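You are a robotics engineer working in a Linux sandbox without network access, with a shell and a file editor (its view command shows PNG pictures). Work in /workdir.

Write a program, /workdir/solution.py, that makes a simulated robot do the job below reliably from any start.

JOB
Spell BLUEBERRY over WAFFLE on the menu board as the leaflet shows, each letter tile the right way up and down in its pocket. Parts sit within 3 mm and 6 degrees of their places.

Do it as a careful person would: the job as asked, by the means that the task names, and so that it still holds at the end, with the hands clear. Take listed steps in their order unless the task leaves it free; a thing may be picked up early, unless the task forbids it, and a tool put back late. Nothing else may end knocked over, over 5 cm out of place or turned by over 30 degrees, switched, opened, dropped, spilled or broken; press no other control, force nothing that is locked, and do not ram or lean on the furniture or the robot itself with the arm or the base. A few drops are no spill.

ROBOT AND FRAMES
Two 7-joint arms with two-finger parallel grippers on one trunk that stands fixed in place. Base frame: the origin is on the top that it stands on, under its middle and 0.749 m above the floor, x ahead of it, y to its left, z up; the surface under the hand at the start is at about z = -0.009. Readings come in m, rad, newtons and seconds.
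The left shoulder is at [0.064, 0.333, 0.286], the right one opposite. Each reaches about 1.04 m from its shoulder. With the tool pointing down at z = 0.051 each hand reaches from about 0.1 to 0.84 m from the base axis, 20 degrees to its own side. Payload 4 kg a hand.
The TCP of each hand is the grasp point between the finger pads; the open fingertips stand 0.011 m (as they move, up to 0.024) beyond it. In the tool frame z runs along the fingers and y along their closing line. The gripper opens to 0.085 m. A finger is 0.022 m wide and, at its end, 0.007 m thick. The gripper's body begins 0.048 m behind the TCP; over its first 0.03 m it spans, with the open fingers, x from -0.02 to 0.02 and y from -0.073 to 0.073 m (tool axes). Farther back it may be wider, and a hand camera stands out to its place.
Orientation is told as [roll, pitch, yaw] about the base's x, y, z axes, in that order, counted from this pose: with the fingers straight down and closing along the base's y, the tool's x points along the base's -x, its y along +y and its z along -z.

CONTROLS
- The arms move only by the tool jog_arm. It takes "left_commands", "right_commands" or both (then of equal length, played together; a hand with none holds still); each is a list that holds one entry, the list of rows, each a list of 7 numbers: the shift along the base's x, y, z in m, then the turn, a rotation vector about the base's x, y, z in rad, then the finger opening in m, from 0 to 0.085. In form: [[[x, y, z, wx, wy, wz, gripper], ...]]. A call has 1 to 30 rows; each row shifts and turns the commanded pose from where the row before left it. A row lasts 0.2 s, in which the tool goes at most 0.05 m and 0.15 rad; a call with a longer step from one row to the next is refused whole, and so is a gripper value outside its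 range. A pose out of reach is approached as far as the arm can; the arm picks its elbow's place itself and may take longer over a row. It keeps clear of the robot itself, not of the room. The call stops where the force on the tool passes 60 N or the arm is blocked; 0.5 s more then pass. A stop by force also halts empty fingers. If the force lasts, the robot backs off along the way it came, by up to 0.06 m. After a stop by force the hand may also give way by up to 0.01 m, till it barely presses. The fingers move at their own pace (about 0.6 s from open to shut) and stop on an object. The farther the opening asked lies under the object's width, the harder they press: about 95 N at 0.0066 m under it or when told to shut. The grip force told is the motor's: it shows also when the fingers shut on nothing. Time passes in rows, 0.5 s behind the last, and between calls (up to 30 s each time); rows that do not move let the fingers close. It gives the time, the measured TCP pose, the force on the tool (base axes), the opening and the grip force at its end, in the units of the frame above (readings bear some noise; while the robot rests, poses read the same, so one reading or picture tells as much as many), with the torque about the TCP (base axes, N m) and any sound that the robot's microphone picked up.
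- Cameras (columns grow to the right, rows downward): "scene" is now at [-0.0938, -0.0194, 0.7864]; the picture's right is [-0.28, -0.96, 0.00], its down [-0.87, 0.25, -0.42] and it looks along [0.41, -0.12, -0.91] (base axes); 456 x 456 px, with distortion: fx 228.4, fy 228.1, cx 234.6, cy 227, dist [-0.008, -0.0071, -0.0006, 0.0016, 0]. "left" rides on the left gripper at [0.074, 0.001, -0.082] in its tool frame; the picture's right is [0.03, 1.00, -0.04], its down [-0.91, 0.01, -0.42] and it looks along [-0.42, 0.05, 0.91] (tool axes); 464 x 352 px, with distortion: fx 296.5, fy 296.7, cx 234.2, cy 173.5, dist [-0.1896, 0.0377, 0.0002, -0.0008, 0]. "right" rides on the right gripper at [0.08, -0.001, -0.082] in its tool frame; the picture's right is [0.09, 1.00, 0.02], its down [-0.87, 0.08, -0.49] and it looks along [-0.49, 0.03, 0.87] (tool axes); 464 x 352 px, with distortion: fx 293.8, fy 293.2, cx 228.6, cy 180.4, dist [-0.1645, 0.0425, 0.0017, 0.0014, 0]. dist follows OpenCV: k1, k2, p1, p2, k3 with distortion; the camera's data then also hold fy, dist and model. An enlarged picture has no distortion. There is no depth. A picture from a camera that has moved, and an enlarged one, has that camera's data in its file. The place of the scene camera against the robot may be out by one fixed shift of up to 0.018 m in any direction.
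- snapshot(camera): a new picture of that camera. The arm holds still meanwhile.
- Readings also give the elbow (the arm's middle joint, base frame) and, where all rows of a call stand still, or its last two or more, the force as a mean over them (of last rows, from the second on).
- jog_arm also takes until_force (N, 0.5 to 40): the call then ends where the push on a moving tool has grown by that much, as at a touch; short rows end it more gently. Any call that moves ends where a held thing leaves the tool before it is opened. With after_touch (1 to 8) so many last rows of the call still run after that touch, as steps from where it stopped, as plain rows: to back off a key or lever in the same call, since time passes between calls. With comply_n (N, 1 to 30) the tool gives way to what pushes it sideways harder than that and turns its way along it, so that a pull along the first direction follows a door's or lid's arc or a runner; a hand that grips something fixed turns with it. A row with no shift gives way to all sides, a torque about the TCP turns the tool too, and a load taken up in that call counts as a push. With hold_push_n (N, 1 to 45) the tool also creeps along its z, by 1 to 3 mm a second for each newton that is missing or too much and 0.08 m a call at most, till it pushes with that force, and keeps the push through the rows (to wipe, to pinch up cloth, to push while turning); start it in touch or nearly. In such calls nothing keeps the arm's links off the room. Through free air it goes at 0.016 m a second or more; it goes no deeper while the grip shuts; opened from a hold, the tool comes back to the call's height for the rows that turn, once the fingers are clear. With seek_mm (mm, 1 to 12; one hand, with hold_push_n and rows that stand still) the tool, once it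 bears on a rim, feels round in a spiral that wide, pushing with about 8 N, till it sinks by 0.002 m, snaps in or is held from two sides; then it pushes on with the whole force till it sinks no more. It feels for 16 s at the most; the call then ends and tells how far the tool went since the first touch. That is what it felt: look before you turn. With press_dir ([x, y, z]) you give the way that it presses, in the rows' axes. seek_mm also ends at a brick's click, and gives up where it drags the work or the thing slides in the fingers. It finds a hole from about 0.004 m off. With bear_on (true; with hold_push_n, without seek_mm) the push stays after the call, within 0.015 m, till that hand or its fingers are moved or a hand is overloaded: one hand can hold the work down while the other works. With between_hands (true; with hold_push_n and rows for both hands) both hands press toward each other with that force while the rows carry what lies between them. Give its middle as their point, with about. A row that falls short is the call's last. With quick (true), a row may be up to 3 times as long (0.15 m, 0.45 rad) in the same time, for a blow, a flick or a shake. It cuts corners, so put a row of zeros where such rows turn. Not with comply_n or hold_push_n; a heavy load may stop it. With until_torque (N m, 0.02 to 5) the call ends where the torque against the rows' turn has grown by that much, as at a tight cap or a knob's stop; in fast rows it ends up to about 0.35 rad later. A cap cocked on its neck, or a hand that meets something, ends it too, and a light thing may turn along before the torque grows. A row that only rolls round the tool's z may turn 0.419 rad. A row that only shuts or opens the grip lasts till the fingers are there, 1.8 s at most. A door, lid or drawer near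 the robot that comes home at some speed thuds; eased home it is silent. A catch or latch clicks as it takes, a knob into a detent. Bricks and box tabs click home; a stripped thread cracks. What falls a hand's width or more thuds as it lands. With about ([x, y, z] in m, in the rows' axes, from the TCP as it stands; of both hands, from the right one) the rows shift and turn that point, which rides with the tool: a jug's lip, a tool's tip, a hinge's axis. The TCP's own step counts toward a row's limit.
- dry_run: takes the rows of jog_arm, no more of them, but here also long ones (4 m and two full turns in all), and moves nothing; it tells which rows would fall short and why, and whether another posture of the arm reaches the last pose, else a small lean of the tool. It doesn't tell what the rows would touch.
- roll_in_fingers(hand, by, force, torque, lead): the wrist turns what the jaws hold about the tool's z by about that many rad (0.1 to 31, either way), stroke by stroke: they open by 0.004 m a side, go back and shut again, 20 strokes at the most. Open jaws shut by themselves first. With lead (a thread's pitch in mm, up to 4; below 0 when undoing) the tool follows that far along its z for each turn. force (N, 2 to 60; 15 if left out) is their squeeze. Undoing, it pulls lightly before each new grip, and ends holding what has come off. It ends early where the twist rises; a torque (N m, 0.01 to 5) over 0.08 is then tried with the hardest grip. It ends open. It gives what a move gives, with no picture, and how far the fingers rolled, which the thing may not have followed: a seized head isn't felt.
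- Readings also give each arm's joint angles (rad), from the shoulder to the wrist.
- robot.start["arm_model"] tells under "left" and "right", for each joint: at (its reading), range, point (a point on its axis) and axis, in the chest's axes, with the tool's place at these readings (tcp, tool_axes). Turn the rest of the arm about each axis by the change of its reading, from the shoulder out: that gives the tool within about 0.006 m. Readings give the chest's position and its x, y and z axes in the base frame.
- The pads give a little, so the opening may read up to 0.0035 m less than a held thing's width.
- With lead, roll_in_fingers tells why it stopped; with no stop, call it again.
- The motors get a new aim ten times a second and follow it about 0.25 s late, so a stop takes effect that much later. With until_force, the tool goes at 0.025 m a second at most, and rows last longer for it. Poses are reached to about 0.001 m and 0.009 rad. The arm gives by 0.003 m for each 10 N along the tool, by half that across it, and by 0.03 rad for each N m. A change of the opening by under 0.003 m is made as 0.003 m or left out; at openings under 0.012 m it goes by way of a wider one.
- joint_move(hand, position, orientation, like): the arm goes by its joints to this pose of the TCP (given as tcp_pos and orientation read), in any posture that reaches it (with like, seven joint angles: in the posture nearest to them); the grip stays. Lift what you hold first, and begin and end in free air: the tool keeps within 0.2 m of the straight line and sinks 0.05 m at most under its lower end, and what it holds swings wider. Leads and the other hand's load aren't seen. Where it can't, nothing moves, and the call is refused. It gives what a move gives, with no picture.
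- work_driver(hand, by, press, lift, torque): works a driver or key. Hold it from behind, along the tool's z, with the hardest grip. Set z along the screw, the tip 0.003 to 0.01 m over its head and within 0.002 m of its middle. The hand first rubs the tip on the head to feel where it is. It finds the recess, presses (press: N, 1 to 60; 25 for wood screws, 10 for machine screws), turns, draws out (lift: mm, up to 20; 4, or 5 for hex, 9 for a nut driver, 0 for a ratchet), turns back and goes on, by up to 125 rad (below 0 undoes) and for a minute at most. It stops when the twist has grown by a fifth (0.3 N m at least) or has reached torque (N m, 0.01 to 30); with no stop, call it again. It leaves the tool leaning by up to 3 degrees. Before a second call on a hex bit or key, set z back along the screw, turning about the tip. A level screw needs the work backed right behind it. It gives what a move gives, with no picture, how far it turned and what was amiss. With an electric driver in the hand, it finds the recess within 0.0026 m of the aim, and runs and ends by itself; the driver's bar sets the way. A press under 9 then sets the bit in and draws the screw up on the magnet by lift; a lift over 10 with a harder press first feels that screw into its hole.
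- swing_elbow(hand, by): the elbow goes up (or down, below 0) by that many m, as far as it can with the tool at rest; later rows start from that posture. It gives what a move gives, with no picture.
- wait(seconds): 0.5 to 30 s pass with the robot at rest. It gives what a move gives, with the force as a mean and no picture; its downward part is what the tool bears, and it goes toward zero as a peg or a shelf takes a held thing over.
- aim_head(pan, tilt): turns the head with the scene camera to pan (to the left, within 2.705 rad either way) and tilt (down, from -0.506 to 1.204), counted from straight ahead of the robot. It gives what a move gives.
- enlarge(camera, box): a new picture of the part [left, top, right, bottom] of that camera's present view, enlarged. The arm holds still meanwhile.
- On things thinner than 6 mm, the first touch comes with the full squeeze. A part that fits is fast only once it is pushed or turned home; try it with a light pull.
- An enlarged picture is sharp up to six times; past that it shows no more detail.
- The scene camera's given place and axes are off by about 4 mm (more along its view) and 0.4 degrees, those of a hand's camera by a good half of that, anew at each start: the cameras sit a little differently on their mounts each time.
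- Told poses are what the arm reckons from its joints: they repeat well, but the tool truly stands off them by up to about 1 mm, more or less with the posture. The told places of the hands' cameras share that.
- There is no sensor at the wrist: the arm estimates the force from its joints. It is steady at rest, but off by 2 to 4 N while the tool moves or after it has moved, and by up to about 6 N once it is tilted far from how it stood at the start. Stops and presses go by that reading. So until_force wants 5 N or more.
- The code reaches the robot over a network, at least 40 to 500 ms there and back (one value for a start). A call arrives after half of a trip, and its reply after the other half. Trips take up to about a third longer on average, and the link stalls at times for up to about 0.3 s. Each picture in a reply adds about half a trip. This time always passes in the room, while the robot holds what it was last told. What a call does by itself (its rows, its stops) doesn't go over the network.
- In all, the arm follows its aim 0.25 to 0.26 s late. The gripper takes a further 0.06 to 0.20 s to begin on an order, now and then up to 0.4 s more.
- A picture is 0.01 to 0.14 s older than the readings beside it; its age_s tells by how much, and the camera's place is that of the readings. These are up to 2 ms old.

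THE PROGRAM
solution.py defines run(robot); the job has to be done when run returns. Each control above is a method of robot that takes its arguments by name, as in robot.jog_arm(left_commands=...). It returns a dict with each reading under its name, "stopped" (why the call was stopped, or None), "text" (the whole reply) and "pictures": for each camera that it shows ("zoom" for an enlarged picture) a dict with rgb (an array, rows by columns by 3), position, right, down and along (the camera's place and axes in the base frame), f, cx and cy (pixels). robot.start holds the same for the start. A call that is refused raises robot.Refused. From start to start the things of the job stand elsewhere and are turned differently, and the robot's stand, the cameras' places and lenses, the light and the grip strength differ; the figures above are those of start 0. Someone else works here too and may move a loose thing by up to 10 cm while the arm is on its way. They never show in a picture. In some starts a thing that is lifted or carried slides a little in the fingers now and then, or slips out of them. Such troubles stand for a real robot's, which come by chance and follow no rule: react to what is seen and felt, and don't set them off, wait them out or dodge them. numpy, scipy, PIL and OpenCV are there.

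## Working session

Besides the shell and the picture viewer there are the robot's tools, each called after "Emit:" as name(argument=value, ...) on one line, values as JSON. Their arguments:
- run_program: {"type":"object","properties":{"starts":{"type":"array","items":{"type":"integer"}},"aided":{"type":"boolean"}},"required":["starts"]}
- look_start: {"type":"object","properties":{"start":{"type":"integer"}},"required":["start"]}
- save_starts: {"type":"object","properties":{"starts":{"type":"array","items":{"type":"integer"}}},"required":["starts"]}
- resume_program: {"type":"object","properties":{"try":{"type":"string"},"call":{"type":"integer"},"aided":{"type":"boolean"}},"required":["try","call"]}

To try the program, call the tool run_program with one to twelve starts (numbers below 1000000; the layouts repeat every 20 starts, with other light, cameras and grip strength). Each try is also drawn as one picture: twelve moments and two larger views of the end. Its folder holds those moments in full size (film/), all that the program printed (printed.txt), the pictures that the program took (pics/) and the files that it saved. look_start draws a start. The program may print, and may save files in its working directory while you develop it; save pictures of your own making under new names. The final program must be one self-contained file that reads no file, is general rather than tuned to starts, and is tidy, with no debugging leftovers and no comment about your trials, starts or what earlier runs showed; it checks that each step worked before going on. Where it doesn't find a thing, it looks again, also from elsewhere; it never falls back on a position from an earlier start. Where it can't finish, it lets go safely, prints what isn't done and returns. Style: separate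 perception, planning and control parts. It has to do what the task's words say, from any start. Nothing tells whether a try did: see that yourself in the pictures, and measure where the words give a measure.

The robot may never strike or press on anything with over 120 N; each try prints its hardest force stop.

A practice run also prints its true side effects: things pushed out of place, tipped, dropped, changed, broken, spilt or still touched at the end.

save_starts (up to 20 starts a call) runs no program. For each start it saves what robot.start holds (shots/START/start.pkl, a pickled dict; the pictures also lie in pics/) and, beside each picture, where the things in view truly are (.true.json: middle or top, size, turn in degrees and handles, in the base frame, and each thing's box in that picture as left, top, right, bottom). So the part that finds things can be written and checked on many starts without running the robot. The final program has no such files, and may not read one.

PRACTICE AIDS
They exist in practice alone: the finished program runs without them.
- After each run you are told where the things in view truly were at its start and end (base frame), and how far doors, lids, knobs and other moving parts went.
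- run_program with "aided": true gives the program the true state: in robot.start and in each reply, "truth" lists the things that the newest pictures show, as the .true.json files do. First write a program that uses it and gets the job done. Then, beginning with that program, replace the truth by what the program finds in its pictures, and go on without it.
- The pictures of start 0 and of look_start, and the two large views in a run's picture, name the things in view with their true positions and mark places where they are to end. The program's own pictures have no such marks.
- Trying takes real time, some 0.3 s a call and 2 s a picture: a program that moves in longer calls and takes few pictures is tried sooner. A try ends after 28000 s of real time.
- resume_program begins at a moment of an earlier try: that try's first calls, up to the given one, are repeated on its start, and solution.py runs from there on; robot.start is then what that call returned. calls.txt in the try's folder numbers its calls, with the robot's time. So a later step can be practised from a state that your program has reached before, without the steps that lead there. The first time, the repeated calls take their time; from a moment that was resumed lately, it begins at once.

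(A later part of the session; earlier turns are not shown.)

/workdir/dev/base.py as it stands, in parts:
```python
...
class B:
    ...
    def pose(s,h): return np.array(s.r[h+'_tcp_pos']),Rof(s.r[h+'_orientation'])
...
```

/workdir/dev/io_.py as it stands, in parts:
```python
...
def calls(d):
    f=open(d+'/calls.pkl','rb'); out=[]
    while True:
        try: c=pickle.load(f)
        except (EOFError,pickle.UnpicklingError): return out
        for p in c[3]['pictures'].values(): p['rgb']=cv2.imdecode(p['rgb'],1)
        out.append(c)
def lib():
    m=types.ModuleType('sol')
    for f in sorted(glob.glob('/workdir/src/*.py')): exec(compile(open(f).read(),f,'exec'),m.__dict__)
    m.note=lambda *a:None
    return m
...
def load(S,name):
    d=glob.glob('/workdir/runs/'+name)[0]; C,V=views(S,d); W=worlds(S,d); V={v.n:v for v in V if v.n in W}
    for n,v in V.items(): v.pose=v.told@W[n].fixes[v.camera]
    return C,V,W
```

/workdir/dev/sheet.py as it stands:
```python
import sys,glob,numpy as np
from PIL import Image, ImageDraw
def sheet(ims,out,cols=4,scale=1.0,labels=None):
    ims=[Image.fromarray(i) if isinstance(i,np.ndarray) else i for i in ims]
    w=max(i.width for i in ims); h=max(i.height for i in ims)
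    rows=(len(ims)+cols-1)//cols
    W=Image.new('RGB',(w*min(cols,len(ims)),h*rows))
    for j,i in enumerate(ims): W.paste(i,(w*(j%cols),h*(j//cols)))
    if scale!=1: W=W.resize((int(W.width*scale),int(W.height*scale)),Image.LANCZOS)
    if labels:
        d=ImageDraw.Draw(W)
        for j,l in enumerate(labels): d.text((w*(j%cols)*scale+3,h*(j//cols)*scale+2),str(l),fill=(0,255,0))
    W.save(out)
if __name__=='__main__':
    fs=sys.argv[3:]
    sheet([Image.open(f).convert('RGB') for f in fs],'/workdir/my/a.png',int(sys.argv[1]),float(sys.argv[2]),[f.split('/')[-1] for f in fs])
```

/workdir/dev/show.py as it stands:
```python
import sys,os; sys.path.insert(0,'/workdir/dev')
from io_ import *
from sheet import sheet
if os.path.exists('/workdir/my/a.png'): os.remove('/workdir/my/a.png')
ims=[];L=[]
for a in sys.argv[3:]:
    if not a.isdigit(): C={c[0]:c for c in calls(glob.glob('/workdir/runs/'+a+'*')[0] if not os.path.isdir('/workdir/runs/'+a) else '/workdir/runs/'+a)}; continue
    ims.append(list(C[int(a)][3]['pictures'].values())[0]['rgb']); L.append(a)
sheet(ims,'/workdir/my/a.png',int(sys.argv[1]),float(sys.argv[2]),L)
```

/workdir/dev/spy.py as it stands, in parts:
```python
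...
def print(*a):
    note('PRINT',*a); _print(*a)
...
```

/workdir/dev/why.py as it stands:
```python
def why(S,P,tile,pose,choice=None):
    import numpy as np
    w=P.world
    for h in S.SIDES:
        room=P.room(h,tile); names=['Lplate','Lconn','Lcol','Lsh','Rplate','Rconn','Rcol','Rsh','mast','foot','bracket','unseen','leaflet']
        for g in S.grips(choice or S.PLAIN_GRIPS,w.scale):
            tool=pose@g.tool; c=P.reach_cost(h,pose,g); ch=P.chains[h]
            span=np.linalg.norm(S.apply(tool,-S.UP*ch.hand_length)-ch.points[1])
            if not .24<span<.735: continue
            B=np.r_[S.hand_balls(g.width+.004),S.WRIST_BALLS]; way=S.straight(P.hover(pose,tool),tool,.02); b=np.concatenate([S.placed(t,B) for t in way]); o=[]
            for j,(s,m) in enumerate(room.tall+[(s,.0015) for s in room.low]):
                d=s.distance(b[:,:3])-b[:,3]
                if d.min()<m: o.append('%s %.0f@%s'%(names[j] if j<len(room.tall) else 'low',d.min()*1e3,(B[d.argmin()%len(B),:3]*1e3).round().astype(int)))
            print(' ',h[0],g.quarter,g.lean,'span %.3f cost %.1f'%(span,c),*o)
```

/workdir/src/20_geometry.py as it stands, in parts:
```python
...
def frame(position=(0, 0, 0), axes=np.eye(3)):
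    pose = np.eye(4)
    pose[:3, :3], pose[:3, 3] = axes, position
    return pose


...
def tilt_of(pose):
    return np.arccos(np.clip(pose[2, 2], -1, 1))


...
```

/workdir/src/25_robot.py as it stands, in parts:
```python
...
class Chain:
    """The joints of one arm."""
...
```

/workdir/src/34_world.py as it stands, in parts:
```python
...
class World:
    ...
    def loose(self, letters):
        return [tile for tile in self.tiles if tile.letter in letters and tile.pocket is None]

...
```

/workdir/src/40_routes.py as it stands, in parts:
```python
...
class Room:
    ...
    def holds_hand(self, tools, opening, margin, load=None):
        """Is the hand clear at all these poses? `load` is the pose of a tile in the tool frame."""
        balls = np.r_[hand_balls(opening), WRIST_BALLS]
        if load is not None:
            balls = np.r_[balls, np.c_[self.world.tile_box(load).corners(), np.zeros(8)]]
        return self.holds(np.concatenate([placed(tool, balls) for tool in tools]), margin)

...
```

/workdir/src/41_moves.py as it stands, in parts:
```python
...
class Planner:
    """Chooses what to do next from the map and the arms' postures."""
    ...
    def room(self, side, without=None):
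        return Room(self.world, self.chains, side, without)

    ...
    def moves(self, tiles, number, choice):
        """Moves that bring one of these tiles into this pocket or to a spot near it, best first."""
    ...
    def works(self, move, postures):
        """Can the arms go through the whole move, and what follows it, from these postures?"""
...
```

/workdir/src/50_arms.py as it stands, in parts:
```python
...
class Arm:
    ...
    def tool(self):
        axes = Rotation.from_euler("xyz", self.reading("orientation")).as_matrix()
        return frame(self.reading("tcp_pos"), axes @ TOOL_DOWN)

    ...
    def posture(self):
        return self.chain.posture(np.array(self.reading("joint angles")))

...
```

Emit:
run_program(starts=[3,5,2,15])

```text
start 3: the program ran to its end; ended at 807 s after 480 calls; force stops 0; side effects: none; picture: runs/011_start3/film.png
truly, at the start (base frame, m): menu board middle [0.329, -0.034, 0.002], turned -86.0 degrees; letter b tile middle [0.424, -0.387, 0.0], turned -131.0 degrees; letter l tile middle [0.33, -0.394, 0.0], turned 99.0 degrees; letter u tile middle [0.182, -0.351, 0.0], turned 79.0 degrees; letter e tile middle [0.157, -0.22, 0.0], turned -71.0 degrees; letter b tile middle [0.154, 0.113, 0.0], turned 176.0 degrees; letter e tile middle [0.245, 0.42, 0.0], turned 32.0 degrees; letter r tile middle [0.273, -0.472, 0.0], turned 79.0 degrees; letter r tile middle [0.548, 0.275, 0.0], turned 114.0 degrees; letter y tile middle [0.367, 0.216, 0.0], turned 98.0 degrees; letter w tile middle [0.252, 0.327, 0.0], turned -155.0 degrees; letter a tile middle [0.177, 0.301, 0.0], turned -14.0 degrees; letter f tile middle [0.57, 0.127, 0.0], turned 45.0 degrees; letter f tile middle [0.505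, -0.4, 0.0], turned -7.0 degrees; letter l tile middle [0.33, 0.369, 0.0], turned -170.0 degrees; letter e tile middle [0.4, -0.268, 0.0], turned -175.0 degrees
truly, at the end (base frame, m): menu board middle [0.329, -0.034, 0.002], turned -86.0 degrees; letter b tile middle [0.346, -0.032, 0.014], turned -86.0 degrees; letter l tile middle [0.339, 0.078, 0.014], turned -87.0 degrees; letter u tile middle [0.342, 0.041, 0.014], turned -86.0 degrees; letter e tile middle [0.343, 0.004, 0.014], turned -86.0 degrees; letter b tile middle [0.337, 0.115, 0.014], turned -87.0 degrees; letter e tile middle [0.285, -0.129, 0.014], turned -86.0 degrees; letter r tile middle [0.353, -0.144, 0.014], turned -87.0 degrees; letter r tile middle [0.351, -0.107, 0.014], turned -87.0 degrees; letter y tile middle [0.355, -0.181, 0.014], turned -86.0 degrees; letter w tile middle [0.273, 0.056, 0.014], turned -86.0 degrees; letter a tile middle [0.276, 0.019, 0.014], turned -87.0 degrees; letter f tile middle [0.28, -0.056, 0.014], turned -87.0 degrees; letter f tile middle [0.279, -0.019, 0.014], turned -87.0 degrees; letter l tile middle [0.283, -0.093, 0.014], turned -86.0 degrees; letter e tile middle [0.348, -0.07, 0.014], turned -87.0 degrees
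Setback: the hand finds no way for the U.
Setback: the hand finds no way for the U.
Setback: the hand finds no way for the U.
Setback: the hand finds no way for the U.
Setback: the hand finds no way for the U.
Done: the board reads BLUEBERRY over WAFFLE.

start 5: the program ran to its end; ended at 1259 s after 619 calls; force stops 0; side effects: none; picture: runs/011_start5/film.png
truly, at the start (base frame, m): menu board middle [0.29, -0.1, 0.008], turned -87.0 degrees; letter b tile middle [0.209, -0.487, 0.006], turned 55.0 degrees; letter l tile middle [0.329, -0.438, 0.006], turned -89.0 degrees; letter u tile middle [0.276, 0.341, 0.006], turned 85.0 degrees; letter e tile middle [0.098, -0.234, 0.006], turned 33.0 degrees; letter b tile middle [0.415, -0.574, 0.006], turned 91.0 degrees; letter e tile middle [0.25, 0.23, 0.006], turned 66.0 degrees; letter r tile middle [0.37, -0.35, 0.006], turned -128.0 degrees; letter r tile middle [0.44, 0.129, 0.006], turned 138.0 degrees; letter y tile middle [0.286, 0.417, 0.006], turned 162.0 degrees; letter w tile middle [0.088, 0.059, 0.006], turned 87.0 degrees; letter a tile middle [0.424, -0.44, 0.006], turned -12.0 degrees; letter f tile middle [0.285, -0.494, 0.006], turned -172.0 degrees; letter f tile middle [0.172, 0.288, 0.006], turned -176.0 degrees; letter l tile middle [0.339, 0.165, 0.006], turned 24.0 degrees; letter e tile middle [0.508, 0.116, 0.006], turned -84.0 degrees
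truly, at the end (base frame, m): menu board middle [0.29, -0.1, 0.008], turned -87.0 degrees; letter b tile middle [0.309, -0.1, 0.022], turned -87.0 degrees; letter l tile middle [0.239, -0.165, 0.022], turned -86.0 degrees; letter u tile middle [0.305, -0.018, 0.022], turned -87.0 degrees; letter e tile middle [0.241, -0.206, 0.022], turned -87.0 degrees; letter b tile middle [0.3, 0.065, 0.022], turned -87.0 degrees; letter e tile middle [0.307, -0.058, 0.022], turned -87.0 degrees; letter r tile middle [0.315, -0.222, 0.022], turned -87.0 degrees; letter r tile middle [0.314, -0.181, 0.022], turned -87.0 degrees; letter y tile middle [0.318, -0.262, 0.022], turned -87.0 degrees; letter w tile middle [0.23, -0.001, 0.022], turned -87.0 degrees; letter a tile middle [0.232, -0.042, 0.022], turned -87.0 degrees; letter f tile middle [0.234, -0.082, 0.022], turned -87.0 degrees; letter f tile middle [0.237, -0.124, 0.022], turned -87.0 degrees; letter l tile middle [0.302, 0.024, 0.022], turned -87.0 degrees; letter e tile middle [0.311, -0.14, 0.022], turned -87.0 degrees
Setback: the board does not show where it was.
Setback: the board does not show where it was.
Setback: the left arm did not get through its move.
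Setback: the board does not show where it was.
Setback: the board does not show where it was.
Setback: the board does not show where it was.
Done: the board reads BLUEBERRY over WAFFLE.

start 2: the program ran to its end; ended at 917 s after 447 calls; force stops 0; side effects: none; picture: runs/011_start2/film.png
truly, at the start (base frame, m): menu board middle [0.204, 0.531, 0.001], turned -84.0 degrees; letter b tile middle [0.197, 0.766, -0.001], turned 58.0 degrees; letter l tile middle [0.289, 0.267, -0.001], turned 110.0 degrees; letter u tile middle [0.24, 0.843, -0.001], turned -129.0 degrees; letter e tile middle [0.075, 0.809, -0.001], turned 103.0 degrees; letter b tile middle [0.214, 0.192, -0.001], turned 108.0 degrees; letter e tile middle [-0.016, 0.66, -0.001], turned -166.0 degrees; letter r tile middle [0.356, 0.031, -0.001], turned -6.0 degrees; letter r tile middle [-0.019, 0.84, -0.001], turned -93.0 degrees; letter y tile middle [0.034, 0.17, -0.001], turned 149.0 degrees; letter w tile middle [0.372, 0.195, -0.001], turned 16.0 degrees; letter a tile middle [-0.007, 0.57, -0.001], turned 121.0 degrees; letter f tile middle [0.115, 0.245, -0.001], turned 166.0 degrees; letter f tile middle [0.275, 0.765, -0.001], turned -124.0 degrees; letter l tile middle [0.198, 0.087, -0.001], turned -121.0 degrees; letter e tile middle [0.378, 0.766, -0.001], turned -47.0 degrees
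truly, at the end (base frame, m): menu board middle [0.204, 0.531, 0.001], turned -84.0 degrees; letter b tile middle [0.206, 0.683, 0.014], turned -84.0 degrees; letter l tile middle [0.16, 0.47, 0.014], turned -84.0 degrees; letter u tile middle [0.214, 0.608, 0.014], turned -84.0 degrees; letter e tile middle [0.218, 0.57, 0.014], turned -84.0 degrees; letter b tile middle [0.222, 0.533, 0.014], turned -84.0 degrees; letter e tile middle [0.226, 0.496, 0.014], turned -84.0 degrees; letter r tile middle [0.23, 0.458, 0.014], turned -84.0 degrees; letter r tile middle [0.234, 0.42, 0.014], turned -85.0 degrees; letter y tile middle [0.237, 0.383, 0.014], turned -84.0 degrees; letter w tile middle [0.145, 0.62, 0.014], turned -84.0 degrees; letter a tile middle [0.149, 0.582, 0.014], turned -84.0 degrees; letter f tile middle [0.156, 0.507, 0.014], turned -84.0 degrees; letter f tile middle [0.152, 0.545, 0.014], turned -84.0 degrees; letter l tile middle [0.21, 0.646, 0.014], turned -84.0 degrees; letter e tile middle [0.164, 0.432, 0.014], turned -84.0 degrees
Done: the board reads BLUEBERRY over WAFFLE.

start 15: the program ran to its end; ended at 1729 s after 680 calls; force stops 0; side effects: none; picture: runs/011_start15/film.png
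truly, at the start (base frame, m): menu board middle [0.293, 0.231, 0.006], turned -87.0 degrees; letter b tile middle [0.243, 0.521, 0.004], turned -9.0 degrees; letter l tile middle [0.16, -0.154, 0.004], turned 156.0 degrees; letter e tile middle [0.011, 0.439, 0.004], turned -166.0 degrees; letter b tile middle [0.38, -0.193, 0.004], turned 76.0 degrees; letter e tile middle [0.23, 0.599, 0.004], turned 127.0 degrees; letter r tile middle [0.393, -0.107, 0.004], turned 19.0 degrees; letter y tile middle [0.303, -0.162, 0.004], turned 171.0 degrees; letter w tile middle [0.339, 0.567, 0.004], turned -173.0 degrees; letter a tile middle [0.337, 0.487, 0.004], turned 122.0 degrees; letter f tile middle [0.195, -0.027, 0.004], turned 60.0 degrees; letter l tile middle [0.519, -0.002, 0.004], turned 25.0 degrees; letter e tile middle [0.432, -0.037, 0.004], turned -160.0 degrees; letter p tile middle [0.301, -0.045, 0.004], turned -105.0 degrees; letter t tile middle [0.298, 0.683, 0.004], turned -118.0 degrees; leaflet middle [0.543, 0.272, 0.129], turned -89.0 degrees
truly, at the end (base frame, m): menu board middle [0.293, 0.231, 0.006], turned -87.0 degrees; letter b tile middle [0.132, -0.061, 0.004], turned 45.0 degrees; letter l tile middle [0.24, 0.165, 0.021], turned -87.0 degrees; letter u tile middle [0.308, 0.316, 0.021], turned -87.0 degrees; letter e tile middle [0.243, 0.122, 0.021], turned -87.0 degrees; letter b tile middle [0.312, 0.232, 0.021], turned -87.0 degrees; letter e tile middle [0.315, 0.19, 0.021], turned -87.0 degrees; letter r tile middle [0.317, 0.147, 0.021], turned -87.0 degrees; letter r tile middle [0.319, 0.106, 0.021], turned -87.0 degrees; letter y tile middle [0.321, 0.064, 0.021], turned -87.0 degrees; letter w tile middle [0.232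, 0.333, 0.021], turned -87.0 degrees; letter a tile middle [0.233, 0.291, 0.021], turned -87.0 degrees; letter f tile middle [0.238, 0.206, 0.021], turned -87.0 degrees; letter f tile middle [0.236, 0.249, 0.021], turned -87.0 degrees; letter l tile middle [0.306, 0.358, 0.021], turned -87.0 degrees; letter e tile middle [0.31, 0.273, 0.021], turned -87.0 degrees
Setback: the board does not show where it was.
Setback: the board does not show where it was.
Setback: the board does not show where it was.
Setback: the board does not show where it was.
Setback: the board does not show where it was.
Setback: the board does not show where it was.
Setback: no B can be had.
Setback: no B can be had.
Setback: no B can be had.
Setback: no B can be had.
Setback: no B can be had.
Setback: the right arm did not get through its move.
Not done: the B of BLUEBERRY, pocket 1.
```

```bash
cd /workdir && git add -A src dev >/dev/null; git commit -qm "control rewrite" ; grep -n -B6 -m1 "PRINT" runs/011_start3/log.txt | cut -c1-420; grep -c "fall short" runs/011_start*/log.txt; grep "fall short" runs/011_start3/log.txt | head -3 | cut -c1-500; echo; for s in 5 15; do grep -B2 -A1 "held match" runs/011_start$s/log.txt | grep -A2 snapshot | grep -v "^--" | paste - - - | grep "board fit" | awk '{print $1, $(NF-1), $NF}' | tr '\n' ';'; echo; done
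```

```text
393-  #175 dry_run t   ["left hand would fall short: row 22, 23 (row 22: the arm would meet the robot's body; short by 0.013 m and 0.017 rad; no clear posture reaches the last pose from here; it "]
394-  #176 dry_run t   ["left hand would fall short: row 22, 23 (row 22: the arm would meet the robot's body; short by 0.012 m and 0.035 rad; no clear posture reaches the last pose from here; it "]
395-  #177 dry_run t   ["left hand would fall short: row 22, 23 (row 22: the arm would meet the robot's body; short by 0.013 m and 0.017 rad; no clear posture reaches the last pose from here; it "]
396-  #178 snapshot t {'camera': 'left'}  
397-. board fit 0 0
398-. tiles  gone 
399:. PRINT Setback: the hand finds no way for the U.
runs/011_start15/log.txt:0
runs/011_start2/log.txt:0
runs/011_start3/log.txt:20
runs/011_start5/log.txt:0
  #174 dry_run t   ["left hand would fall short: row 23, 24 (row 23: the arm would meet the robot's body; short by 0.012 m and 0.035 rad; no clear posture reaches the last pose from here; it "]
  #175 dry_run t   ["left hand would fall short: row 22, 23 (row 22: the arm would meet the robot's body; short by 0.013 m and 0.017 rad; no clear posture reaches the last pose from here; it "]
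  #176 dry_run t   ["left hand would fall short: row 22, 23 (row 22: the arm would meet the robot's body; short by 0.012 m and 0.035 rad; no clear posture reaches the last pose from here; it "]

#100 90 1;#115 168 1;#130 431 0.966;#146 412 0.972;#180 272 0.932;#200 398 0.945;#217 310 0.972;#235 165 0.948;#253 42 0.84;#284 45 0.865;#356 20 1;#391 38 0.905;#425 40 0.87;#459 210 0.921;#489 211 0.981;#504 298 0.949;#520 433 0.982;#536 363 0.958;#571 221 0.895;#604 226 0.942;
#120 47 1;#152 38 0.974;#183 42 0.894;#214 24 1;#246 24 1;#278 27 1;#330 165 0.988;#350 215 0.956;#372 317 0.955;#429 315 0.981;#445 310 0.963;#463 260 0.872;#481 218 0.94;#496 149 0.98;#531 188 0.847;#569 261 0.903;#573 266 0.902;#597 281 0.972;#601 282 0.966;#616 237 0.919;#635 141 0.887;#672 184 0.925;bash: git: command not found
bash: git: command not found
```

```bash
cd /workdir && python3 dev/show.py 3 1 011_start15 120 214 246 011_start5 253 356 391 && grep MOVE runs/011_start3/log.txt | grep " U " && python3 - <<'EOF'
import sys; sys.path.insert(0,'dev')
from io_ import *
C=calls('runs/011_start3'); print([c for c in C if c[0]==175][0][3]['text'][:900])
EOF
```

```text
. MOVE 2 U left (0.9210526315789473 0 35) 2.84 [0.182 -0.351 0.00831] None
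. MOVE 2 U left (0.9210526315789473 0 35) 3.44 [0.182 -0.351 0.00831] None
. MOVE 2 U left (0.8571428571428571 2 -12) 4.16 [0.182 -0.351 0.00831] [0.177 0.03 0.00831]
. MOVE 2 U left (0.8571428571428571 2 -12) 4.76 [0.182 -0.351 0.00831] [0.177 0.03 0.00831]
. MOVE 2 U left (0.8571428571428571 2 -12) 5.96 [0.182 -0.351 0.00831] [0.177 0.03 0.00831]
. MOVE 2 U right (2.5 1 -35) 7.14 [0.182 -0.351 0.00831] [0.177 0.03 0.00831]
. MOVE 2 U right (0.0 2 0) -8.88e-16 [0.175 0.0316 0.00831] None
left hand would fall short: row 22, 23 (row 22: the arm would meet the robot's body; short by 0.013 m and 0.017 rad; no clear posture reaches the last pose from here; it does with the tool turned by [-0.262, 0.052, 0.0] rad about the base axes)
```

View /workdir/my/a.png

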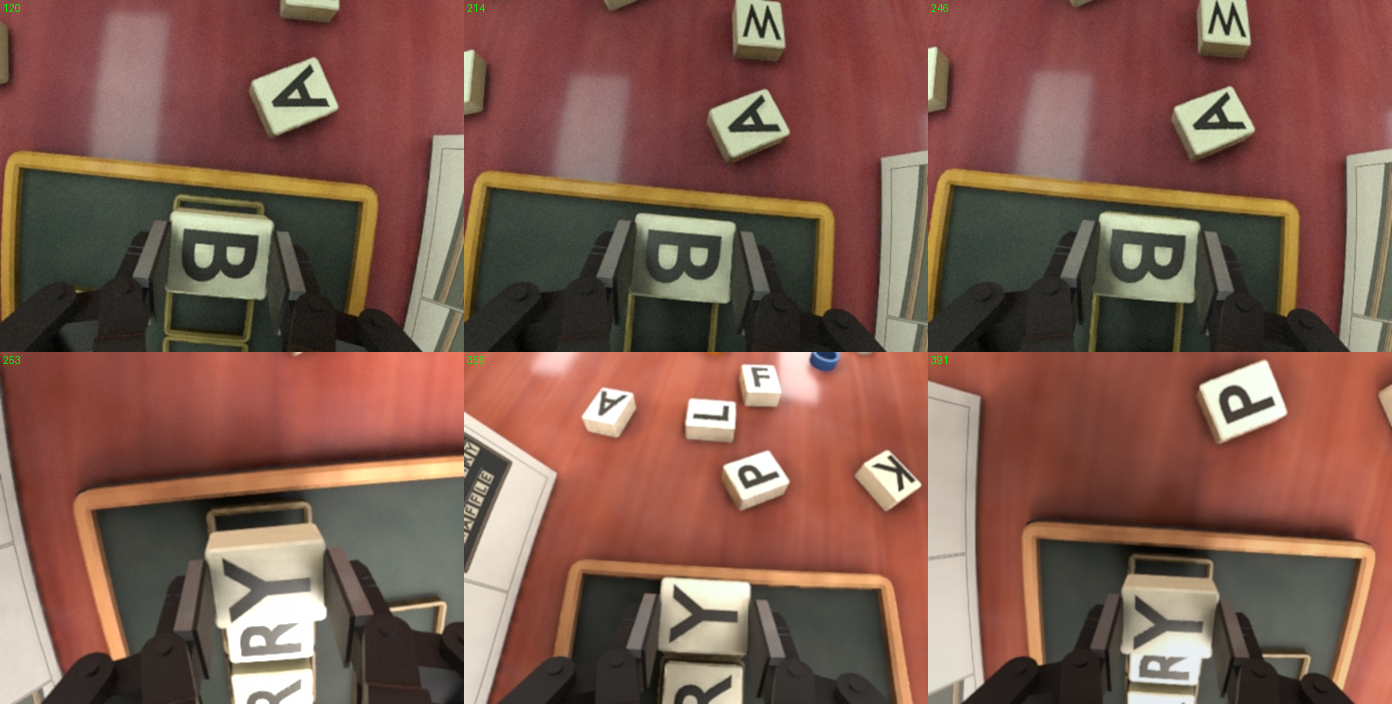

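```bash
cd /workdir && grep -n -B22 -m1 "no B can" runs/011_start15/log.txt | cut -c1-200; grep -h "^. seat" runs/011_start*/log.txt | tr -d '[]' | awk '{printf "%s,%s,%s ", $3,$4,$5}'; echo; grep -h "held match" runs/011_start*/log.txt | tr -d '[]' | awk '{printf "%s:%s,%s,%s ", $4,$5,$6,$7}'; grep -h "cpu\|calibrated" runs/011_start*/log.txt | cut -c1-250
```

```text
630-. board [-0.269 -0.138 5.55e-14] -87.1
631-  #293 dry_run t   
632-  #294 jog_arm t824.5  r n30 [0.3453,-0.0223,0.2492] [0.003,-0.002,-2.819] q[0.1,0.6,-1.2,1.6,0.6,1.3,-1.0] F[2.3,-1.2,1.6] w0.0851/0.1 
633-. off [-0.5 -0.1 -0.1 -3.5 0.9 -4.8]
634-  #295 jog_arm t828.4  r n16 [0.2478,0.3036,0.1637] [0.004,0.45,-2.356] q[1.0,0.9,-0.9,1.4,1.2,1.0,-1.3] F[0.8,0.5,0.8] w0.0851/0.0 
635-. off [-0.1 1.0 0.0 -2.5 -2.5 -1.5]
636-  #296 snapshot t {'camera': 'right'}  
637-. board fit 632 0.989
638-. board [-0.133 0.48 -5.55e-14] -87.1
639-. tiles  gone 
640-  #297 dry_run t   
641-  #298 jog_arm t832.2  r n8 [0.2492,0.1339,0.1647] [-0.005,0.452,3.133] q[1.0,0.7,-0.7,1.7,1.0,1.2,-2.1] F[3.9,2.3,1.3] w0.0851/0.0 
642-. off [0.6 -0.5 1.0 4.5 -2.0 -6.4]
643-  #299 snapshot t {'camera': 'right'}  
644-. board fit 698 0.993
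645-. board [0.404 -0.36 0.0] -87.1
646-. tiles PE gone 
647-  #300 dry_run t   
648-  #301 jog_arm t869.5  r n30 [0.3947,-0.5834,0.3252] [0.002,0.0,2.051] q[-1.2,0.4,-0.9,1.5,0.3,1.4,-0.7] F[2.2,2.7,1.1] w0.0851/0.1 
649-. off [-0.6 -0.6 1.0 -0.9 1.8 1.0]
650-  #302 jog_arm t872.7  r n13 [0.0595,-0.78,0.3716] [0.0,0.0,1.572] q[-2.0,0.4,-0.6,1.2,0.2,1.6,-0.2] F[1.3,1.1,0.5] w0.0851/0.1 
651-. off [-0.5 -0.1 1.6 0.0 0.0 1.2]
652:. PRINT Setback: no B can be had.
-0.1,1.0,1.2 -0.1,0.1,1.2 -0.3,0.0,1.2 0.4,0.4,1.3 0.1,0.4,1.1 0.2,0.4,1.2 0.3,0.9,1.4 0.2,0.9,0.4 0.2,0.8,0.6 0.4,0.0,0.0 -0.0,-0.1,0.2 -0.5,-0.2,0.8 -0.2,-0.3,1.4 -0.2,0.0,0.3 0.2,0.2,0.5 -0.3,0.6,-0.8 0.1,-0.5,-0.8 0.0,-1.6,-0.5 0.5,-0.6,0.9 -0.3,0.3,-0.3 0.0,-0.1,-0.4 0.6,-0.3,2.8 -0.1,-0.1,-0.8 0.3,0.1,3.2 0.3,-0.5,-0.7 0.0,-0.1,-0.5 -0.1,-0.1,0.2 -0.1,-0.2,0.1 -0.1,0.1,-0.2 -0.1,0.3,-1.3 0.4,-0.2,-0.9 -0.0,-1.0,-1.8 0.1,0.2,-0.7 -0.5,0.4,0.3 0.2,-0.1,-1.3 0.4,0.1,-1.1 -0.1,-0.1,-1.1 -0.2,0.7,-0.7 0.2,0.1,-1.2 0.4,0.3,1.8 -0.0,-0.8,-0.7 0.4,0.1,-0.4 0.2,0.3,-0.8 -0.2,-0.3,-0.3 -0.4,0.2,-1.6 0.0,0.6,0.2 0.4,0.8,-0.0 0.2,0.6,-1.1 0.5,0.0,-1.0 -0.3,-0.6,2.6 0.5,-1.3,1.8 0.2,0.1,-1.2 -0.6,0.3,0.3 0.2,0.6,-1.1 -0.2,-0.3,0.1 -0.2,-0.6,-1.3 0.5,-0.3,2.2 0.3,0.5,2.3 0.5,0.3,2.0 0.6,-1.0,0.7 0.1,-0.7,1.5 0.3,0.1,-0.7 0.6,0.4,-1.4 0.2,0.2,-1.4 0.3,-0.2,-0.2 0.1,0.3,0.6 0.0,-0.3,0.2 0.4,-0.2,-0.5 0.4,-0.3,-0.3 0.1,0.1,-1.5 -0.3,0.5,-0.6 0.2,0.3,0.3 -0.4,0.3,-1.1 -0.1,0.1,-0.3 0.5,-0.2,-0.7 0.4,0.7,-1.0 0.9,0.4,-0.3 0.7,0.3,-0.7 -0.0,0.9,-0.7 -0.1,0.1,-1.2 -0.4,-1.0,-1.0 0.6,-1.2,1.0 0.2,0.6,-0.2 0.4,-0.7,-1.3 0.6,0.9,-1.3 0.1,0.4,2.0 -0.4,-0.2,-0.8 0.8,0.2,0.5 0.1,0.5,-1.4 0.0,-0.1,0.7 -0.1,0.4,-0.9 
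0.966:1.0,0.2,2.1 0.922:0.3,0.2,1.4 0.915:-0.2,-0.0,-0.4 0.913:0.6,0.6,0.9 0.918:0.4,0.2,0.4 0.902:0.4,0.6,1.5 0.92:-0.0,-0.3,0.2 0.856:0.7,0.3,0.4 0.848:0.2,-0.4,0.4 0.873:0.8,0.7,1.9 0.845:0.3,-0.3,-0.1 0.861:0.7,1.1,1.3 0.843:0.5,-0.3,0.0 0.857:0.3,-0.2,-0.8 0.935:0.8,-0.2,2.3 0.928:0.4,1.7,-2.8 0.939:1.1,-1.0,1.0 0.957:-0.0,0.2,0.5 0.855:-0.8,9.6,-5.0 0.943:0.6,-0.3,1.7 0.943:0.4,0.4,1.2 0.955:-0.6,1.4,0.3 0.942:0.4,-0.4,-0.5 0.945:0.4,-2.7,-1.9 0.92:-0.2,-1.0,0.9 0.926:0.8,-0.4,-1.2 0.918:-0.4,-0.8,-3.1 0.941:0.9,-0.8,-0.9 0.943:0.1,-0.0,-0.5 0.952:0.7,0.4,1.1 0.949:-0.1,0.2,-0.3 0.947:-0.2,-0.0,-0.0 0.949:0.3,-0.3,1.5 0.953:-1.9,2.1,-1.4 0.948:0.4,0.4,1.5 0.933:-0.3,0.7,-0.7 0.929:0.5,0.2,-0.3 0.922:0.3,-1.0,-4.7 0.924:-0.2,-0.5,0.3 0.927:-0.1,-0.3,-0.3 0.926:-0.4,0.2,0.2 0.914:0.1,-0.6,-0.1 0.904:0.2,-0.4,-0.2 0.95:0.6,0.1,-0.4 0.893:-0.4,0.3,0.4 0.932:0.7,-1.3,-2.1 0.913:0.3,-0.4,-0.9 0.964:-1.2,-0.7,-1.4 0.858:-0.1,0.5,-0.6 0.946:-0.6,0.3,0.2 0.89:-0.6,0.1,-1.7 0.937:0.8,-0.3,-0.1 0.913:0.3,0.2,-0.0 0.88:-0.0,-0.9,-4.1 0.886:0.0,0.3,-0.0 0.945:-0.2,0.5,-0.5 0.939:0.6,-0.4,-0.3 0.9:-0.3,1.3,-0.3 0.929:0.6,-0.7,0.9 0.922:-0.1,1.4,-0.8 0.937:-0.3,-1.4,0.8 0.944:0.1,-0.8,0.4 0.937:0.3,-0.3,-0.3 0.939:0.1,0.8,-0.8 0.917:0.0,0.9,-1.5 0.94:-0.0,-1.4,-2.9 0.922:-0.1,-0.3,0.2 0.923:0.1,1.3,-0.1 0.917:-0.3,0.1,-0.5 0.924:-0.0,1.0,-0.0 0.926:0.1,0.1,1.1 0.889:0.1,0.2,-0.5 0.935:-0.2,-1.1,1.1 0.951:0.9,0.1,-0.2 0.924:0.8,0.2,0.5 0.867:-0.4,0.2,-1.8 0.933:-0.2,-0.7,-0.4 0.891:0.8,-1.1,-1.5 0.903:0.1,0.0,0.7 0.941:0.7,0.4,1.0 0.948:0.2,-0.3,-0.6 0.879:0.1,1.1,-0.6 0.884:-0.0,1.3,-2.9 0.979:-0.5,0.1,-3.2 0.886:0.1,0.5,-1.4 0.979:0.0,0.2,0.3 0.934:-0.3,0.4,-0.5 0.888:-0.1,-0.6,-0.8 0.906:-0.6,0.7,-1.8 0.928:0.1,-0.0,0.4 0.893:-0.4,0.5,-1.8 0.936:-0.2,-0.1,-3.3 0.949:0.9,-1.4,-2.1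 0.951:-0.7,1.1,-0.5 0.929:0.7,-0.5,-0.3 0.937:-0.6,0.2,-0.9 0.848:-0.5,-1.5,0.1 0.882:-0.8,0.2,0.9 0.956:-0.4,0.4,1.0 0.851:0.1,0.7,-3.6 0.932:0.4,-0.2,1.2 0.935:0.2,-0.7,-0.1 . calibrated 64 0.377 [0.00314 0.00547 0.00378 -0.0022 0.00155 -0.005 -0.000234 0.00297 -0.00309 -0.000464 0.00135 -0.000895 -6.89e-23 4.37e-23 3.25e-23 1.96e-22 -2.47e-22 -1.54e-22 -0.00621 1.1]
. calibrated 120 0.414 [0.00435 0.00609 0.0034 -0.000977 0.0002 -0.00525 -0.000265 0.00364 -0.00421 0.000489 0.00128 -0.00117 0.000572 -0.00104 -0.0021 -3.79e-05 0.00426 0.00382 -0.00509 1.1]
. cpu 2.55e+03
. calibrated 115 0.445 [-0.00315 0.00251 0.00484 0.00201 0.00286 -0.00282 0.00053 -0.00346 -0.000515 -0.00645 -0.00294 -0.00288 6.05e-23 -1.37e-22 3.34e-22 1.15e-22 -1.54e-22 -1.49e-24 -0.00895 0.965]
. calibrated 166 0.469 [-0.00199 0.00234 0.0041 0.00152 0.00193 -0.00283 0.000488 -0.00344 -0.000609 -0.0064 -0.00281 -0.00288 0.00211 -0.00064 -0.00193 0.000791 -0.00383 0.00461 -0.00896 0.965]
. cpu 96.7
. calibrated 55 0.171 [0.00302 -0.0031 0.0109 -0.0044 0.00107 -0.00703 0.00204 -0.00239 -0.00216 0.000447 0.000593 0.00345 5.81e-23 -1.54e-21 8.13e-22 1.61e-22 1.5e-22 -5.08e-22 -0.00641 0.95]
. calibrated 110 0.251 [0.005 -0.00117 0.0134 -0.00325 -0.000876 -0.00765 0.00191 -0.00324 -0.000238 0.00067 0.000635 0.00159 0.00181 -0.000958 0.00122 0.00123 0.000924 -0.00403 -0.00879 0.95]
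. cpu 76.6
. calibrated 75 0.925 [0.00221 0.00209 6.03e-05 -0.000718 -0.0143 0.00102 -0.00089 0.000532 0.00172 -0.000744 0.00165 0.00435 0.0247 -0.00621 6.13e-05 -0.0129 -0.0421 -0.0121 -0.00316 1.0]
. calibrated 117 2.26 [0.00234 0.00194 -0.00262 -0.00114 -0.0132 -0.000395 -0.000852 0.000607 0.00193 -4.18e-05 0.00146 0.00383 0.00266 0.000712 -0.00364 -0.00122 0.00237 -0.00222 -0.00368 1.0]
. cpu 108
```

```bash
cd /workdir && cp -r src /tmp/src_011 && grep -B3 -A8 "seat \[0.6 -0.3 2.8\|seat \[0.3 0.1 3.2" runs/011_start5/log.txt | grep -v "^. off" | cut -c1-260; grep -B1 -A1 "held match 0.855 .-0.8\|held match 0.84[35]" runs/011_start[35]/log.txt | cut -c1-150; cat > /tmp/t.py <<'EOF'
import sys; sys.path.insert(0,'/workdir/dev')
from io_ import *
S=lib(); C,V,W=load(S,'011_start15'); w=W[299]; st=C[0][3]
ch={h:S.Chain(st['arm_model'][h],S.frame(st['chest position'],np.array(st['chest axes']).T)) for h in S.SIDES}
print([(t.letter,t.pose[:3,3].round(3).tolist(),round(S.tilt_of(t.pose),2)) for t in w.tiles])
EOF
python3 /tmp/t.py
```

```text
[('Y', [0.304, -0.163, 0.014], np.float64(0.0)), ('B', [0.381, -0.194, 0.014], np.float64(0.0)), ('E', [0.433, -0.037, 0.014], np.float64(0.0)), ('K', [0.25, -0.108, 0.014], np.float64(0.0)), ('P', [0.302, -0.046, 0.014], np.float64(0.0)), ('L', [0.16, -0.154, 0.014], np.float64(0.0)), ('R', [0.393, -0.108, 0.014], np.float64(0.0)), ('L', [0.521, -0.002, 0.014], np.float64(0.0)), ('E', [0.012, 0.439, 0.014], np.float64(0.0)), ('T', [0.3, 0.683, 0.014], np.float64(0.0)), ('W', [0.34, 0.568, 0.014], np.float64(0.0)), ('F', [0.123, 0.489, 0.011], np.float64(0.0)), ('R', [0.119, 0.607, 0.01], np.float64(0.0)), ('U', [0.221, 0.698, 0.01], np.float64(0.0)), ('E', [0.231, 0.6, 0.014], np.float64(0.0)), ('A', [0.339, 0.486, 0.014], np.float64(0.0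)), ('F', [0.196, -0.027, 0.014], np.float64(0.0)), ('B', [0.12, 0.153, 0.014], np.float64(0.0))]
```

```bash
cd /workdir && grep -n "seat \[0.6 -0.3 2.8\|seat \[0.3 0.1 3.2\|seat \[-0.3 -0.6 2.6\|held match 0.855\|held match 0.84" runs/011_start*/log.txt | cut -c1-150; cat >> dev/io_.py <<'EOF'
def planner(S,C,W,n):
    st=C[0][3]; ch={h:S.Chain(st['arm_model'][h],S.frame(st['chest position'],np.array(st['chest axes']).T)) for h in S.SIDES}
    r=[c[3] for c in C if c[0]<=n and 'left_tcp_pos' in c[3]][-1]; w=W[min(k for k in W if k>=n)]
    return S.Planner(w,ch),{h:ch[h].posture(np.array(r[h+'_joint angles'])) for h in S.SIDES}
EOF
cat > /tmp/t.py <<'EOF'
import sys,time,itertools; sys.path.insert(0,'/workdir/dev')
from io_ import *
from why import why
S=lib(); C,V,W=load(S,'011_start15'); P,post=planner(S,C,W,299); w=P.world
t0=time.time()
for m in itertools.islice(P.moves(w.loose('B'),0,S.PLAIN_GRIPS),5): print(m.cost,m.side,m.grip[:3],m.source[:2,3],m.target[:2,3],P.works(m,post),time.time()-t0)
r=C[-1]; 
for h in S.SIDES: print(h,post[h].angles,post[h].tool[:3,3],P.room(h).holds_hand([post[h].tool],.05,.005))
EOF
python3 /tmp/t.py; grep "MOVE\|PRINT" runs/011_start15/log.txt | head -22 | cut -c1-150
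```

```text
runs/011_start15/log.txt:474:. held match 0.848 [0.2 -0.4 0.4 12.8 -22.6 2.3]
runs/011_start15/log.txt:540:. held match 0.845 [0.3 -0.3 -0.1 28.9 -41.4 -1.2]
runs/011_start15/log.txt:608:. held match 0.843 [0.5 -0.3 0.0 -21.8 10.2 0.7]
runs/011_start15/log.txt:892:. held match 0.855 [-0.8 9.6 -5.0 56.3 -15.9 2.3]
runs/011_start15/log.txt:1240:. seat [0.6 -0.3 2.8 1.4 7.2 -0.4]
runs/011_start15/log.txt:1307:. seat [0.3 0.1 3.2 -0.5 2.0 -1.8]
runs/011_start3/log.txt:272:. seat [-0.3 -0.6 2.6 1.6 2.1 -1.4]
runs/011_start5/log.txt:1129:. held match 0.848 [-0.5 -1.5 0.1 36.8 0.5 -1.4]
1.4657568679950377 right (0.631578947368421, 0, 24) [0.12  0.153] [0.3045 0.3993] True 0.1812741756439209
1.5969367798671101 right (0.631578947368421, 0, 24) [ 0.3806 -0.1942] [0.3045 0.3993] True 0.23260807991027832
1.6551821365879031 left (0.3157894736842105, 2, 12) [ 0.3806 -0.1942] [0.3045 0.3993] False 1.0459260940551758
2.1423614850181663 right (0.9210526315789473, 0, 35) [0.12  0.153] [0.3045 0.3993] True 1.1038246154785156
2.5751679614099316 right (0.9210526315789473, 0, 35) [ 0.3806 -0.1942] [0.3045 0.3993] True 2.1425859928131104
left [ 1.014 -0.4    2.334  1.283  0.288  1.576 -0.209] [0.0599 0.7799 0.3687] True
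right [ 0.998  0.684 -0.726  1.679  0.99   1.185 -2.142] [0.25   0.1337 0.1652] True
. MOVE 0 B right (0.9210526315789473 3 35) 5.96 [0.245 0.518 0.011] [0.117 0.15 0.0143]
. MOVE 0 B right (0.631578947368421 0 24) 1.47 [0.117 0.151 0.0143] None
. PRINT Setback: the board does not show where it was.
. MOVE 0 B right (0.631578947368421 0 24) 2.07 [0.117 0.151 0.0143] None
. PRINT Setback: the board does not show where it was.
. MOVE 0 B right (0.631578947368421 0 24) 3.26 [0.117 0.15 0.0143] None
. PRINT Setback: the board does not show where it was.
. MOVE 0 B right (0.9210526315789473 0 35) 4.95 [0.118 0.151 0.0143] None
. PRINT Setback: the board does not show where it was.
. MOVE 0 B right (0.9210526315789473 0 35) 8.34 [0.119 0.152 0.0143] None
. PRINT Setback: the board does not show where it was.
. MOVE 0 B right (1.1842105263157894 0 45) 15.6 [0.119 0.152 0.0143] None
. PRINT Setback: the board does not show where it was.
. PRINT Setback: no B can be had.
. PRINT Setback: no B can be had.
. PRINT Setback: no B can be had.
. PRINT Setback: no B can be had.
. PRINT Setback: no B can be had.
. MOVE 1 L right (0.0 1 0) 2.9 [0.521 -0.00243 0.0143] [0.537 -0.075 0.0143]
. MOVE 1 L right (0.3157894736842105 0 12) 0.836 [0.537 -0.0753 0.0143] None
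. MOVE 2 U left (0.631578947368421 0 24) 2.24 [0.221 0.698 0.0101] None
. MOVE 3 E right (0.0 0 0) 0.00294 [0.433 -0.0371 0.0143] None
```

```bash
cd /workdir && (sed -n '891,903p;1230,1256p;1298,1320p' runs/011_start15/log.txt; echo; sed -n '263,285p' runs/011_start3/log.txt) | grep -v "^. off\|^. board\|^. tiles" | sed 's/q\[[^]]*\]//' | cut -c1-200
```

```text
  #414 snapshot t {'camera': 'left'}  
. held match 0.855 [-0.8 9.6 -5.0 56.3 -15.9 2.3]
  #415 jog_arm t1216.2  l n4 [0.1169,0.1472,0.0386] [0.002,-0.418,1.568]  F[0.0,1.9,0.2] w0.0345/70.7 
  #416 jog_arm t1217.9 {'until_force': 12} l n5 [0.1168,0.1467,0.0294] [0.0,-0.417,1.567]  F[-0.2,2.8,6.8] w0.0345/70.4 
. seat [-0.2 -0.3 1.4 -1.9 -0.0 -4.2]
  #417 jog_arm t1219.8  l n3 [0.1169,0.1467,0.0295] [0.002,-0.419,1.568]  F[-0.6,2.8,0.4] w0.0449/0.3 
  #418 jog_arm t1221.5  l n5 [0.1167,0.147,0.0765] [0.002,-0.419,1.568]  F[-0.1,1.8,-0.7] w0.0449/0.1 
  #419 snapshot t {'camera': 'left'}  
  #569 snapshot t {'camera': 'right'}  
. held match 0.941 [0.9 -0.8 -0.9 -18.0 0.8 -0.7]
  #570 jog_arm t1519.2  r n3 [0.234,0.2916,0.0544] [-0.002,0.0,-1.525]  F[0.4,0.0,1.0] w0.0432/86.9 
  #571 jog_arm t1521.1 {'until_force': 12} r n6 [0.2346,0.2913,0.0462] [-0.007,0.002,-1.524]  F[1.4,-5.1,8.7] w0.0432/87.6 
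. seat [0.6 -0.3 2.8 1.4 7.2 -0.4]
  #572 jog_arm t1522.6  r n4 [0.2332,0.2917,0.0749] [-0.004,0.0,-1.525]  F[2.5,-1.2,0.0] w0.0432/86.5 
  #573 snapshot t {'camera': 'right'}  
. held match 0.943 [0.1 -0.0 -0.5 -17.4 -2.5 0.5]
  #574 jog_arm t1524.9  r n3 [0.2332,0.2916,0.054] [0.005,0.002,-1.516]  F[3.8,0.1,0.8] w0.0432/86.8 
  #575 jog_arm t1526.6 {'until_force': 12} r n5 [0.2338,0.2911,0.0425] [0.004,0.0,-1.516]  F[2.7,1.0,2.2] w0.0432/87.2 
. seat [-0.1 -0.1 -0.8 -0.3 -3.9 6.1]
  #576 jog_arm t1528.1  r n3 [0.2339,0.2909,0.0416] [0.004,0.0,-1.516]  F[2.8,1.0,0.4] w0.0536/0.1 
  #577 jog_arm t1529.6  r n4 [0.2337,0.2915,0.0754] [0.004,0.0,-1.516]  F[1.3,-0.3,-0.3] w0.0536/0.0 
  #578 snapshot t {'camera': 'right'}  
  #597 snapshot t {'camera': 'right'}  
. held match 0.952 [0.7 0.4 1.1 -42.6 16.3 -9.8]
  #598 jog_arm t1560.6  r n3 [0.2363,0.249,0.054] [-0.002,-0.002,-1.524]  F[3.2,0.5,0.2] w0.0432/70.4 
  #599 jog_arm t1562.5 {'until_force': 12} r n6 [0.2366,0.2492,0.0456] [-0.002,0.0,-1.524]  F[2.7,-4.6,8.9] w0.0432/70.7 
. seat [0.3 0.1 3.2 -0.5 2.0 -1.8]
  #600 jog_arm t1564.0  r n4 [0.2361,0.2494,0.0744] [-0.002,0.0,-1.524]  F[1.8,0.6,0.6] w0.0432/70.5 
  #601 snapshot t {'camera': 'right'}  
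. held match 0.949 [-0.1 0.2 -0.3 -45.9 15.5 -8.8]
  #602 jog_arm t1566.6  r n3 [0.2366,0.2492,0.0537] [-0.002,-0.002,-1.524]  F[0.9,-0.4,0.3] w0.0432/70.5 
  #603 jog_arm t1568.3 {'until_force': 12} r n5 [0.2365,0.2485,0.0423] [0.002,0.005,-1.522]  F[1.1,-0.3,2.3] w0.0432/71.0 
. seat [0.3 -0.5 -0.7 4.4 -1.7 0.6]
  #604 jog_arm t1569.8  r n3 [0.2363,0.2488,0.0413] [0.002,0.002,-1.522]  F[1.9,0.7,-0.5] w0.0536/0.0 

  #121 snapshot t {'camera': 'right'}  
. held match 0.945 [-0.2 0.5 -0.5 -15.8 5.5 -0.1]
  #122 jog_arm t214.9  r n3 [0.3361,0.1153,0.0488] [-0.002,0.002,-1.513]  F[-0.1,0.0,-0.4] w0.038/38.6 
  #123 jog_arm t216.6 {'until_force': 12} r n6 [0.336,0.1157,0.0401] [-0.002,0.002,-1.512]  F[-0.9,-3.8,5.8] w0.038/38.9 
. seat [-0.3 -0.6 2.6 1.6 2.1 -1.4]
  #124 jog_arm t218.0  r n4 [0.3358,0.1169,0.0678] [-0.002,0.002,-1.513]  F[0.2,0.1,-0.6] w0.038/39.0 
  #125 snapshot t {'camera': 'right'}  
. held match 0.939 [0.6 -0.4 -0.3 -15.6 5.0 -3.1]
  #126 jog_arm t219.8  r n3 [0.3351,0.1164,0.049] [-0.002,0.002,-1.513]  F[1.1,-0.8,0.2] w0.038/38.4 
  #127 jog_arm t221.6 {'until_force': 12} r n6 [0.3365,0.1154,0.0394] [-0.002,0.002,-1.513]  F[1.0,-3.3,6.5] w0.038/39.0 
. seat [0.5 -1.3 1.8 1.3 2.1 -1.8]
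  #128 jog_arm t223.4  r n3 [0.3362,0.1152,0.0391] [-0.002,0.002,-1.513]  F[0.4,-0.1,0.8] w0.0481/0.0 
```

```bash
cd /workdir && awk '/MOVE/{exit} /snapshot|enlarge|tiles|board|calibrated/{print} /new tile/{n++; if(n>18)print}' runs/011_start5/log.txt | cut -c1-90 | tr '\n' '|' | sed "s/snapshot t {'camera'://g; s/  */ /g" | cut -c1-4000
```

```text
 #9 'scene'} | #10 enlarge t {'camera': 'scene', 'box': [171, 124, 336, 289]} |. board [16.1 -4.3 -31.7] -87.1| #11 'scene'} | #12 enlarge t {'camera': 'scene', 'box': [153, 87, 344, 278]} | #13 'scene'} | #14 enlarge t {'camera': 'scene', 'box': [291, 96, 426, 231]} |. board fit 62 1|. tiles BPFLAR gone | #15 enlarge t {'camera': 'scene', 'box': [198, 168, 354, 324]} |. board fit 835 1|. tiles PWELR gone | #16 enlarge t {'camera': 'scene', 'box': [112, 106, 251, 244]} |. board fit 372 1|. tiles UTRLEE gone | #17 enlarge t {'camera': 'scene', 'box': [98, 200, 263, 365]} |. board fit 311 1|. tiles FUWEY gone | #18 enlarge t {'camera': 'scene', 'box': [214, 85, 347, 218]} |. board fit 603 1|. tiles PAR gone | #19 enlarge t {'camera': 'scene', 'box': [292, 190, 455, 352]} |. board fit 34 1|. tiles PEFK gone | #20 enlarge t {'camera': 'scene', 'box': [44, 113, 184, 254]} |. board fit 0 0|. tiles YTFEUL gone | #23 'right'} |. board fit 385 0.752|. board [1.2 -6.1 0.0] -87|. tiles BBPFARK gone | #29 'left'} |. board fit 69 0.463|. tiles ELTR gone | #32 'left'} |. board fit 100 0.637|. tiles ETR gone L| #35 'left'} |. board fit 209 0.581|. new tile L [0.342 0.165 0.0188] 23.5 0|. tiles TELRU gone | #38 'left'} |. board fit 217 0.593|. tiles ELER gone | #41 'left'} |. board fit 35 0.522|. tiles TEL gone | #44 'left'} |. board fit 74 1|. tiles TER gone | #47 'left'} |. board fit 41 0.603|. tiles ER gone | #50 'left'} |. board fit 101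 0.571|. tiles RETL gone |. calibrated 75 0.925 [0.00221 0.00209 6.03e-05 -0.000718 -0.0143 0.00102 -0.00089 0.00053| #56 'right'} |. board fit 70 0.156|. tiles BPFABLR gone | #59 'right'} |. board fit 221 0.917|. board [-3.8 -4.7 -3.47e-15] -87.1|. tiles LPBFAR gone B| #62 'right'} |. board fit 313 1|. board [9.7 -0.974 0.0] -87.1|. new tile B [0.216 -0.492 0.0157] 56.2 0|. new tile E [0.119 -0.246 0.0361] 33.9 0.00967|. tiles RPBFALE gone B| #65 'right'} |. board fit 118 1|. new tile B [0.419 -0.567 0.0157] 93.5 1.21e-06|. tiles PBARLFKB gone | #68 'right'} |. board fit 43 0.717|. tiles BPLKF gone R| #71 'right'} |. board fit 50 1|. new tile R [0.379 -0.358 0.0157] -128 0|. tiles RLA gone | #74 'right'} |. board fit 0 0|. tiles RA gone FB| #77 'right'} |. board fit 16 0.211|. new tile B [0.408 -0.567 0.0157] 91.2 8.54e-07|. new tile F [0.276 -0.486 0.0157] -172 0|. tiles BBAFL gone PK|. calibrated 117 2.26 [0.00234 0.00194 -0.00262 -0.00114 -0.0132 -0.000395 -0.000852 0.000| #80 'scene'} | #81 enlarge t {'camera': 'scene', 'box': [154, 88, 344, 278]} |
```

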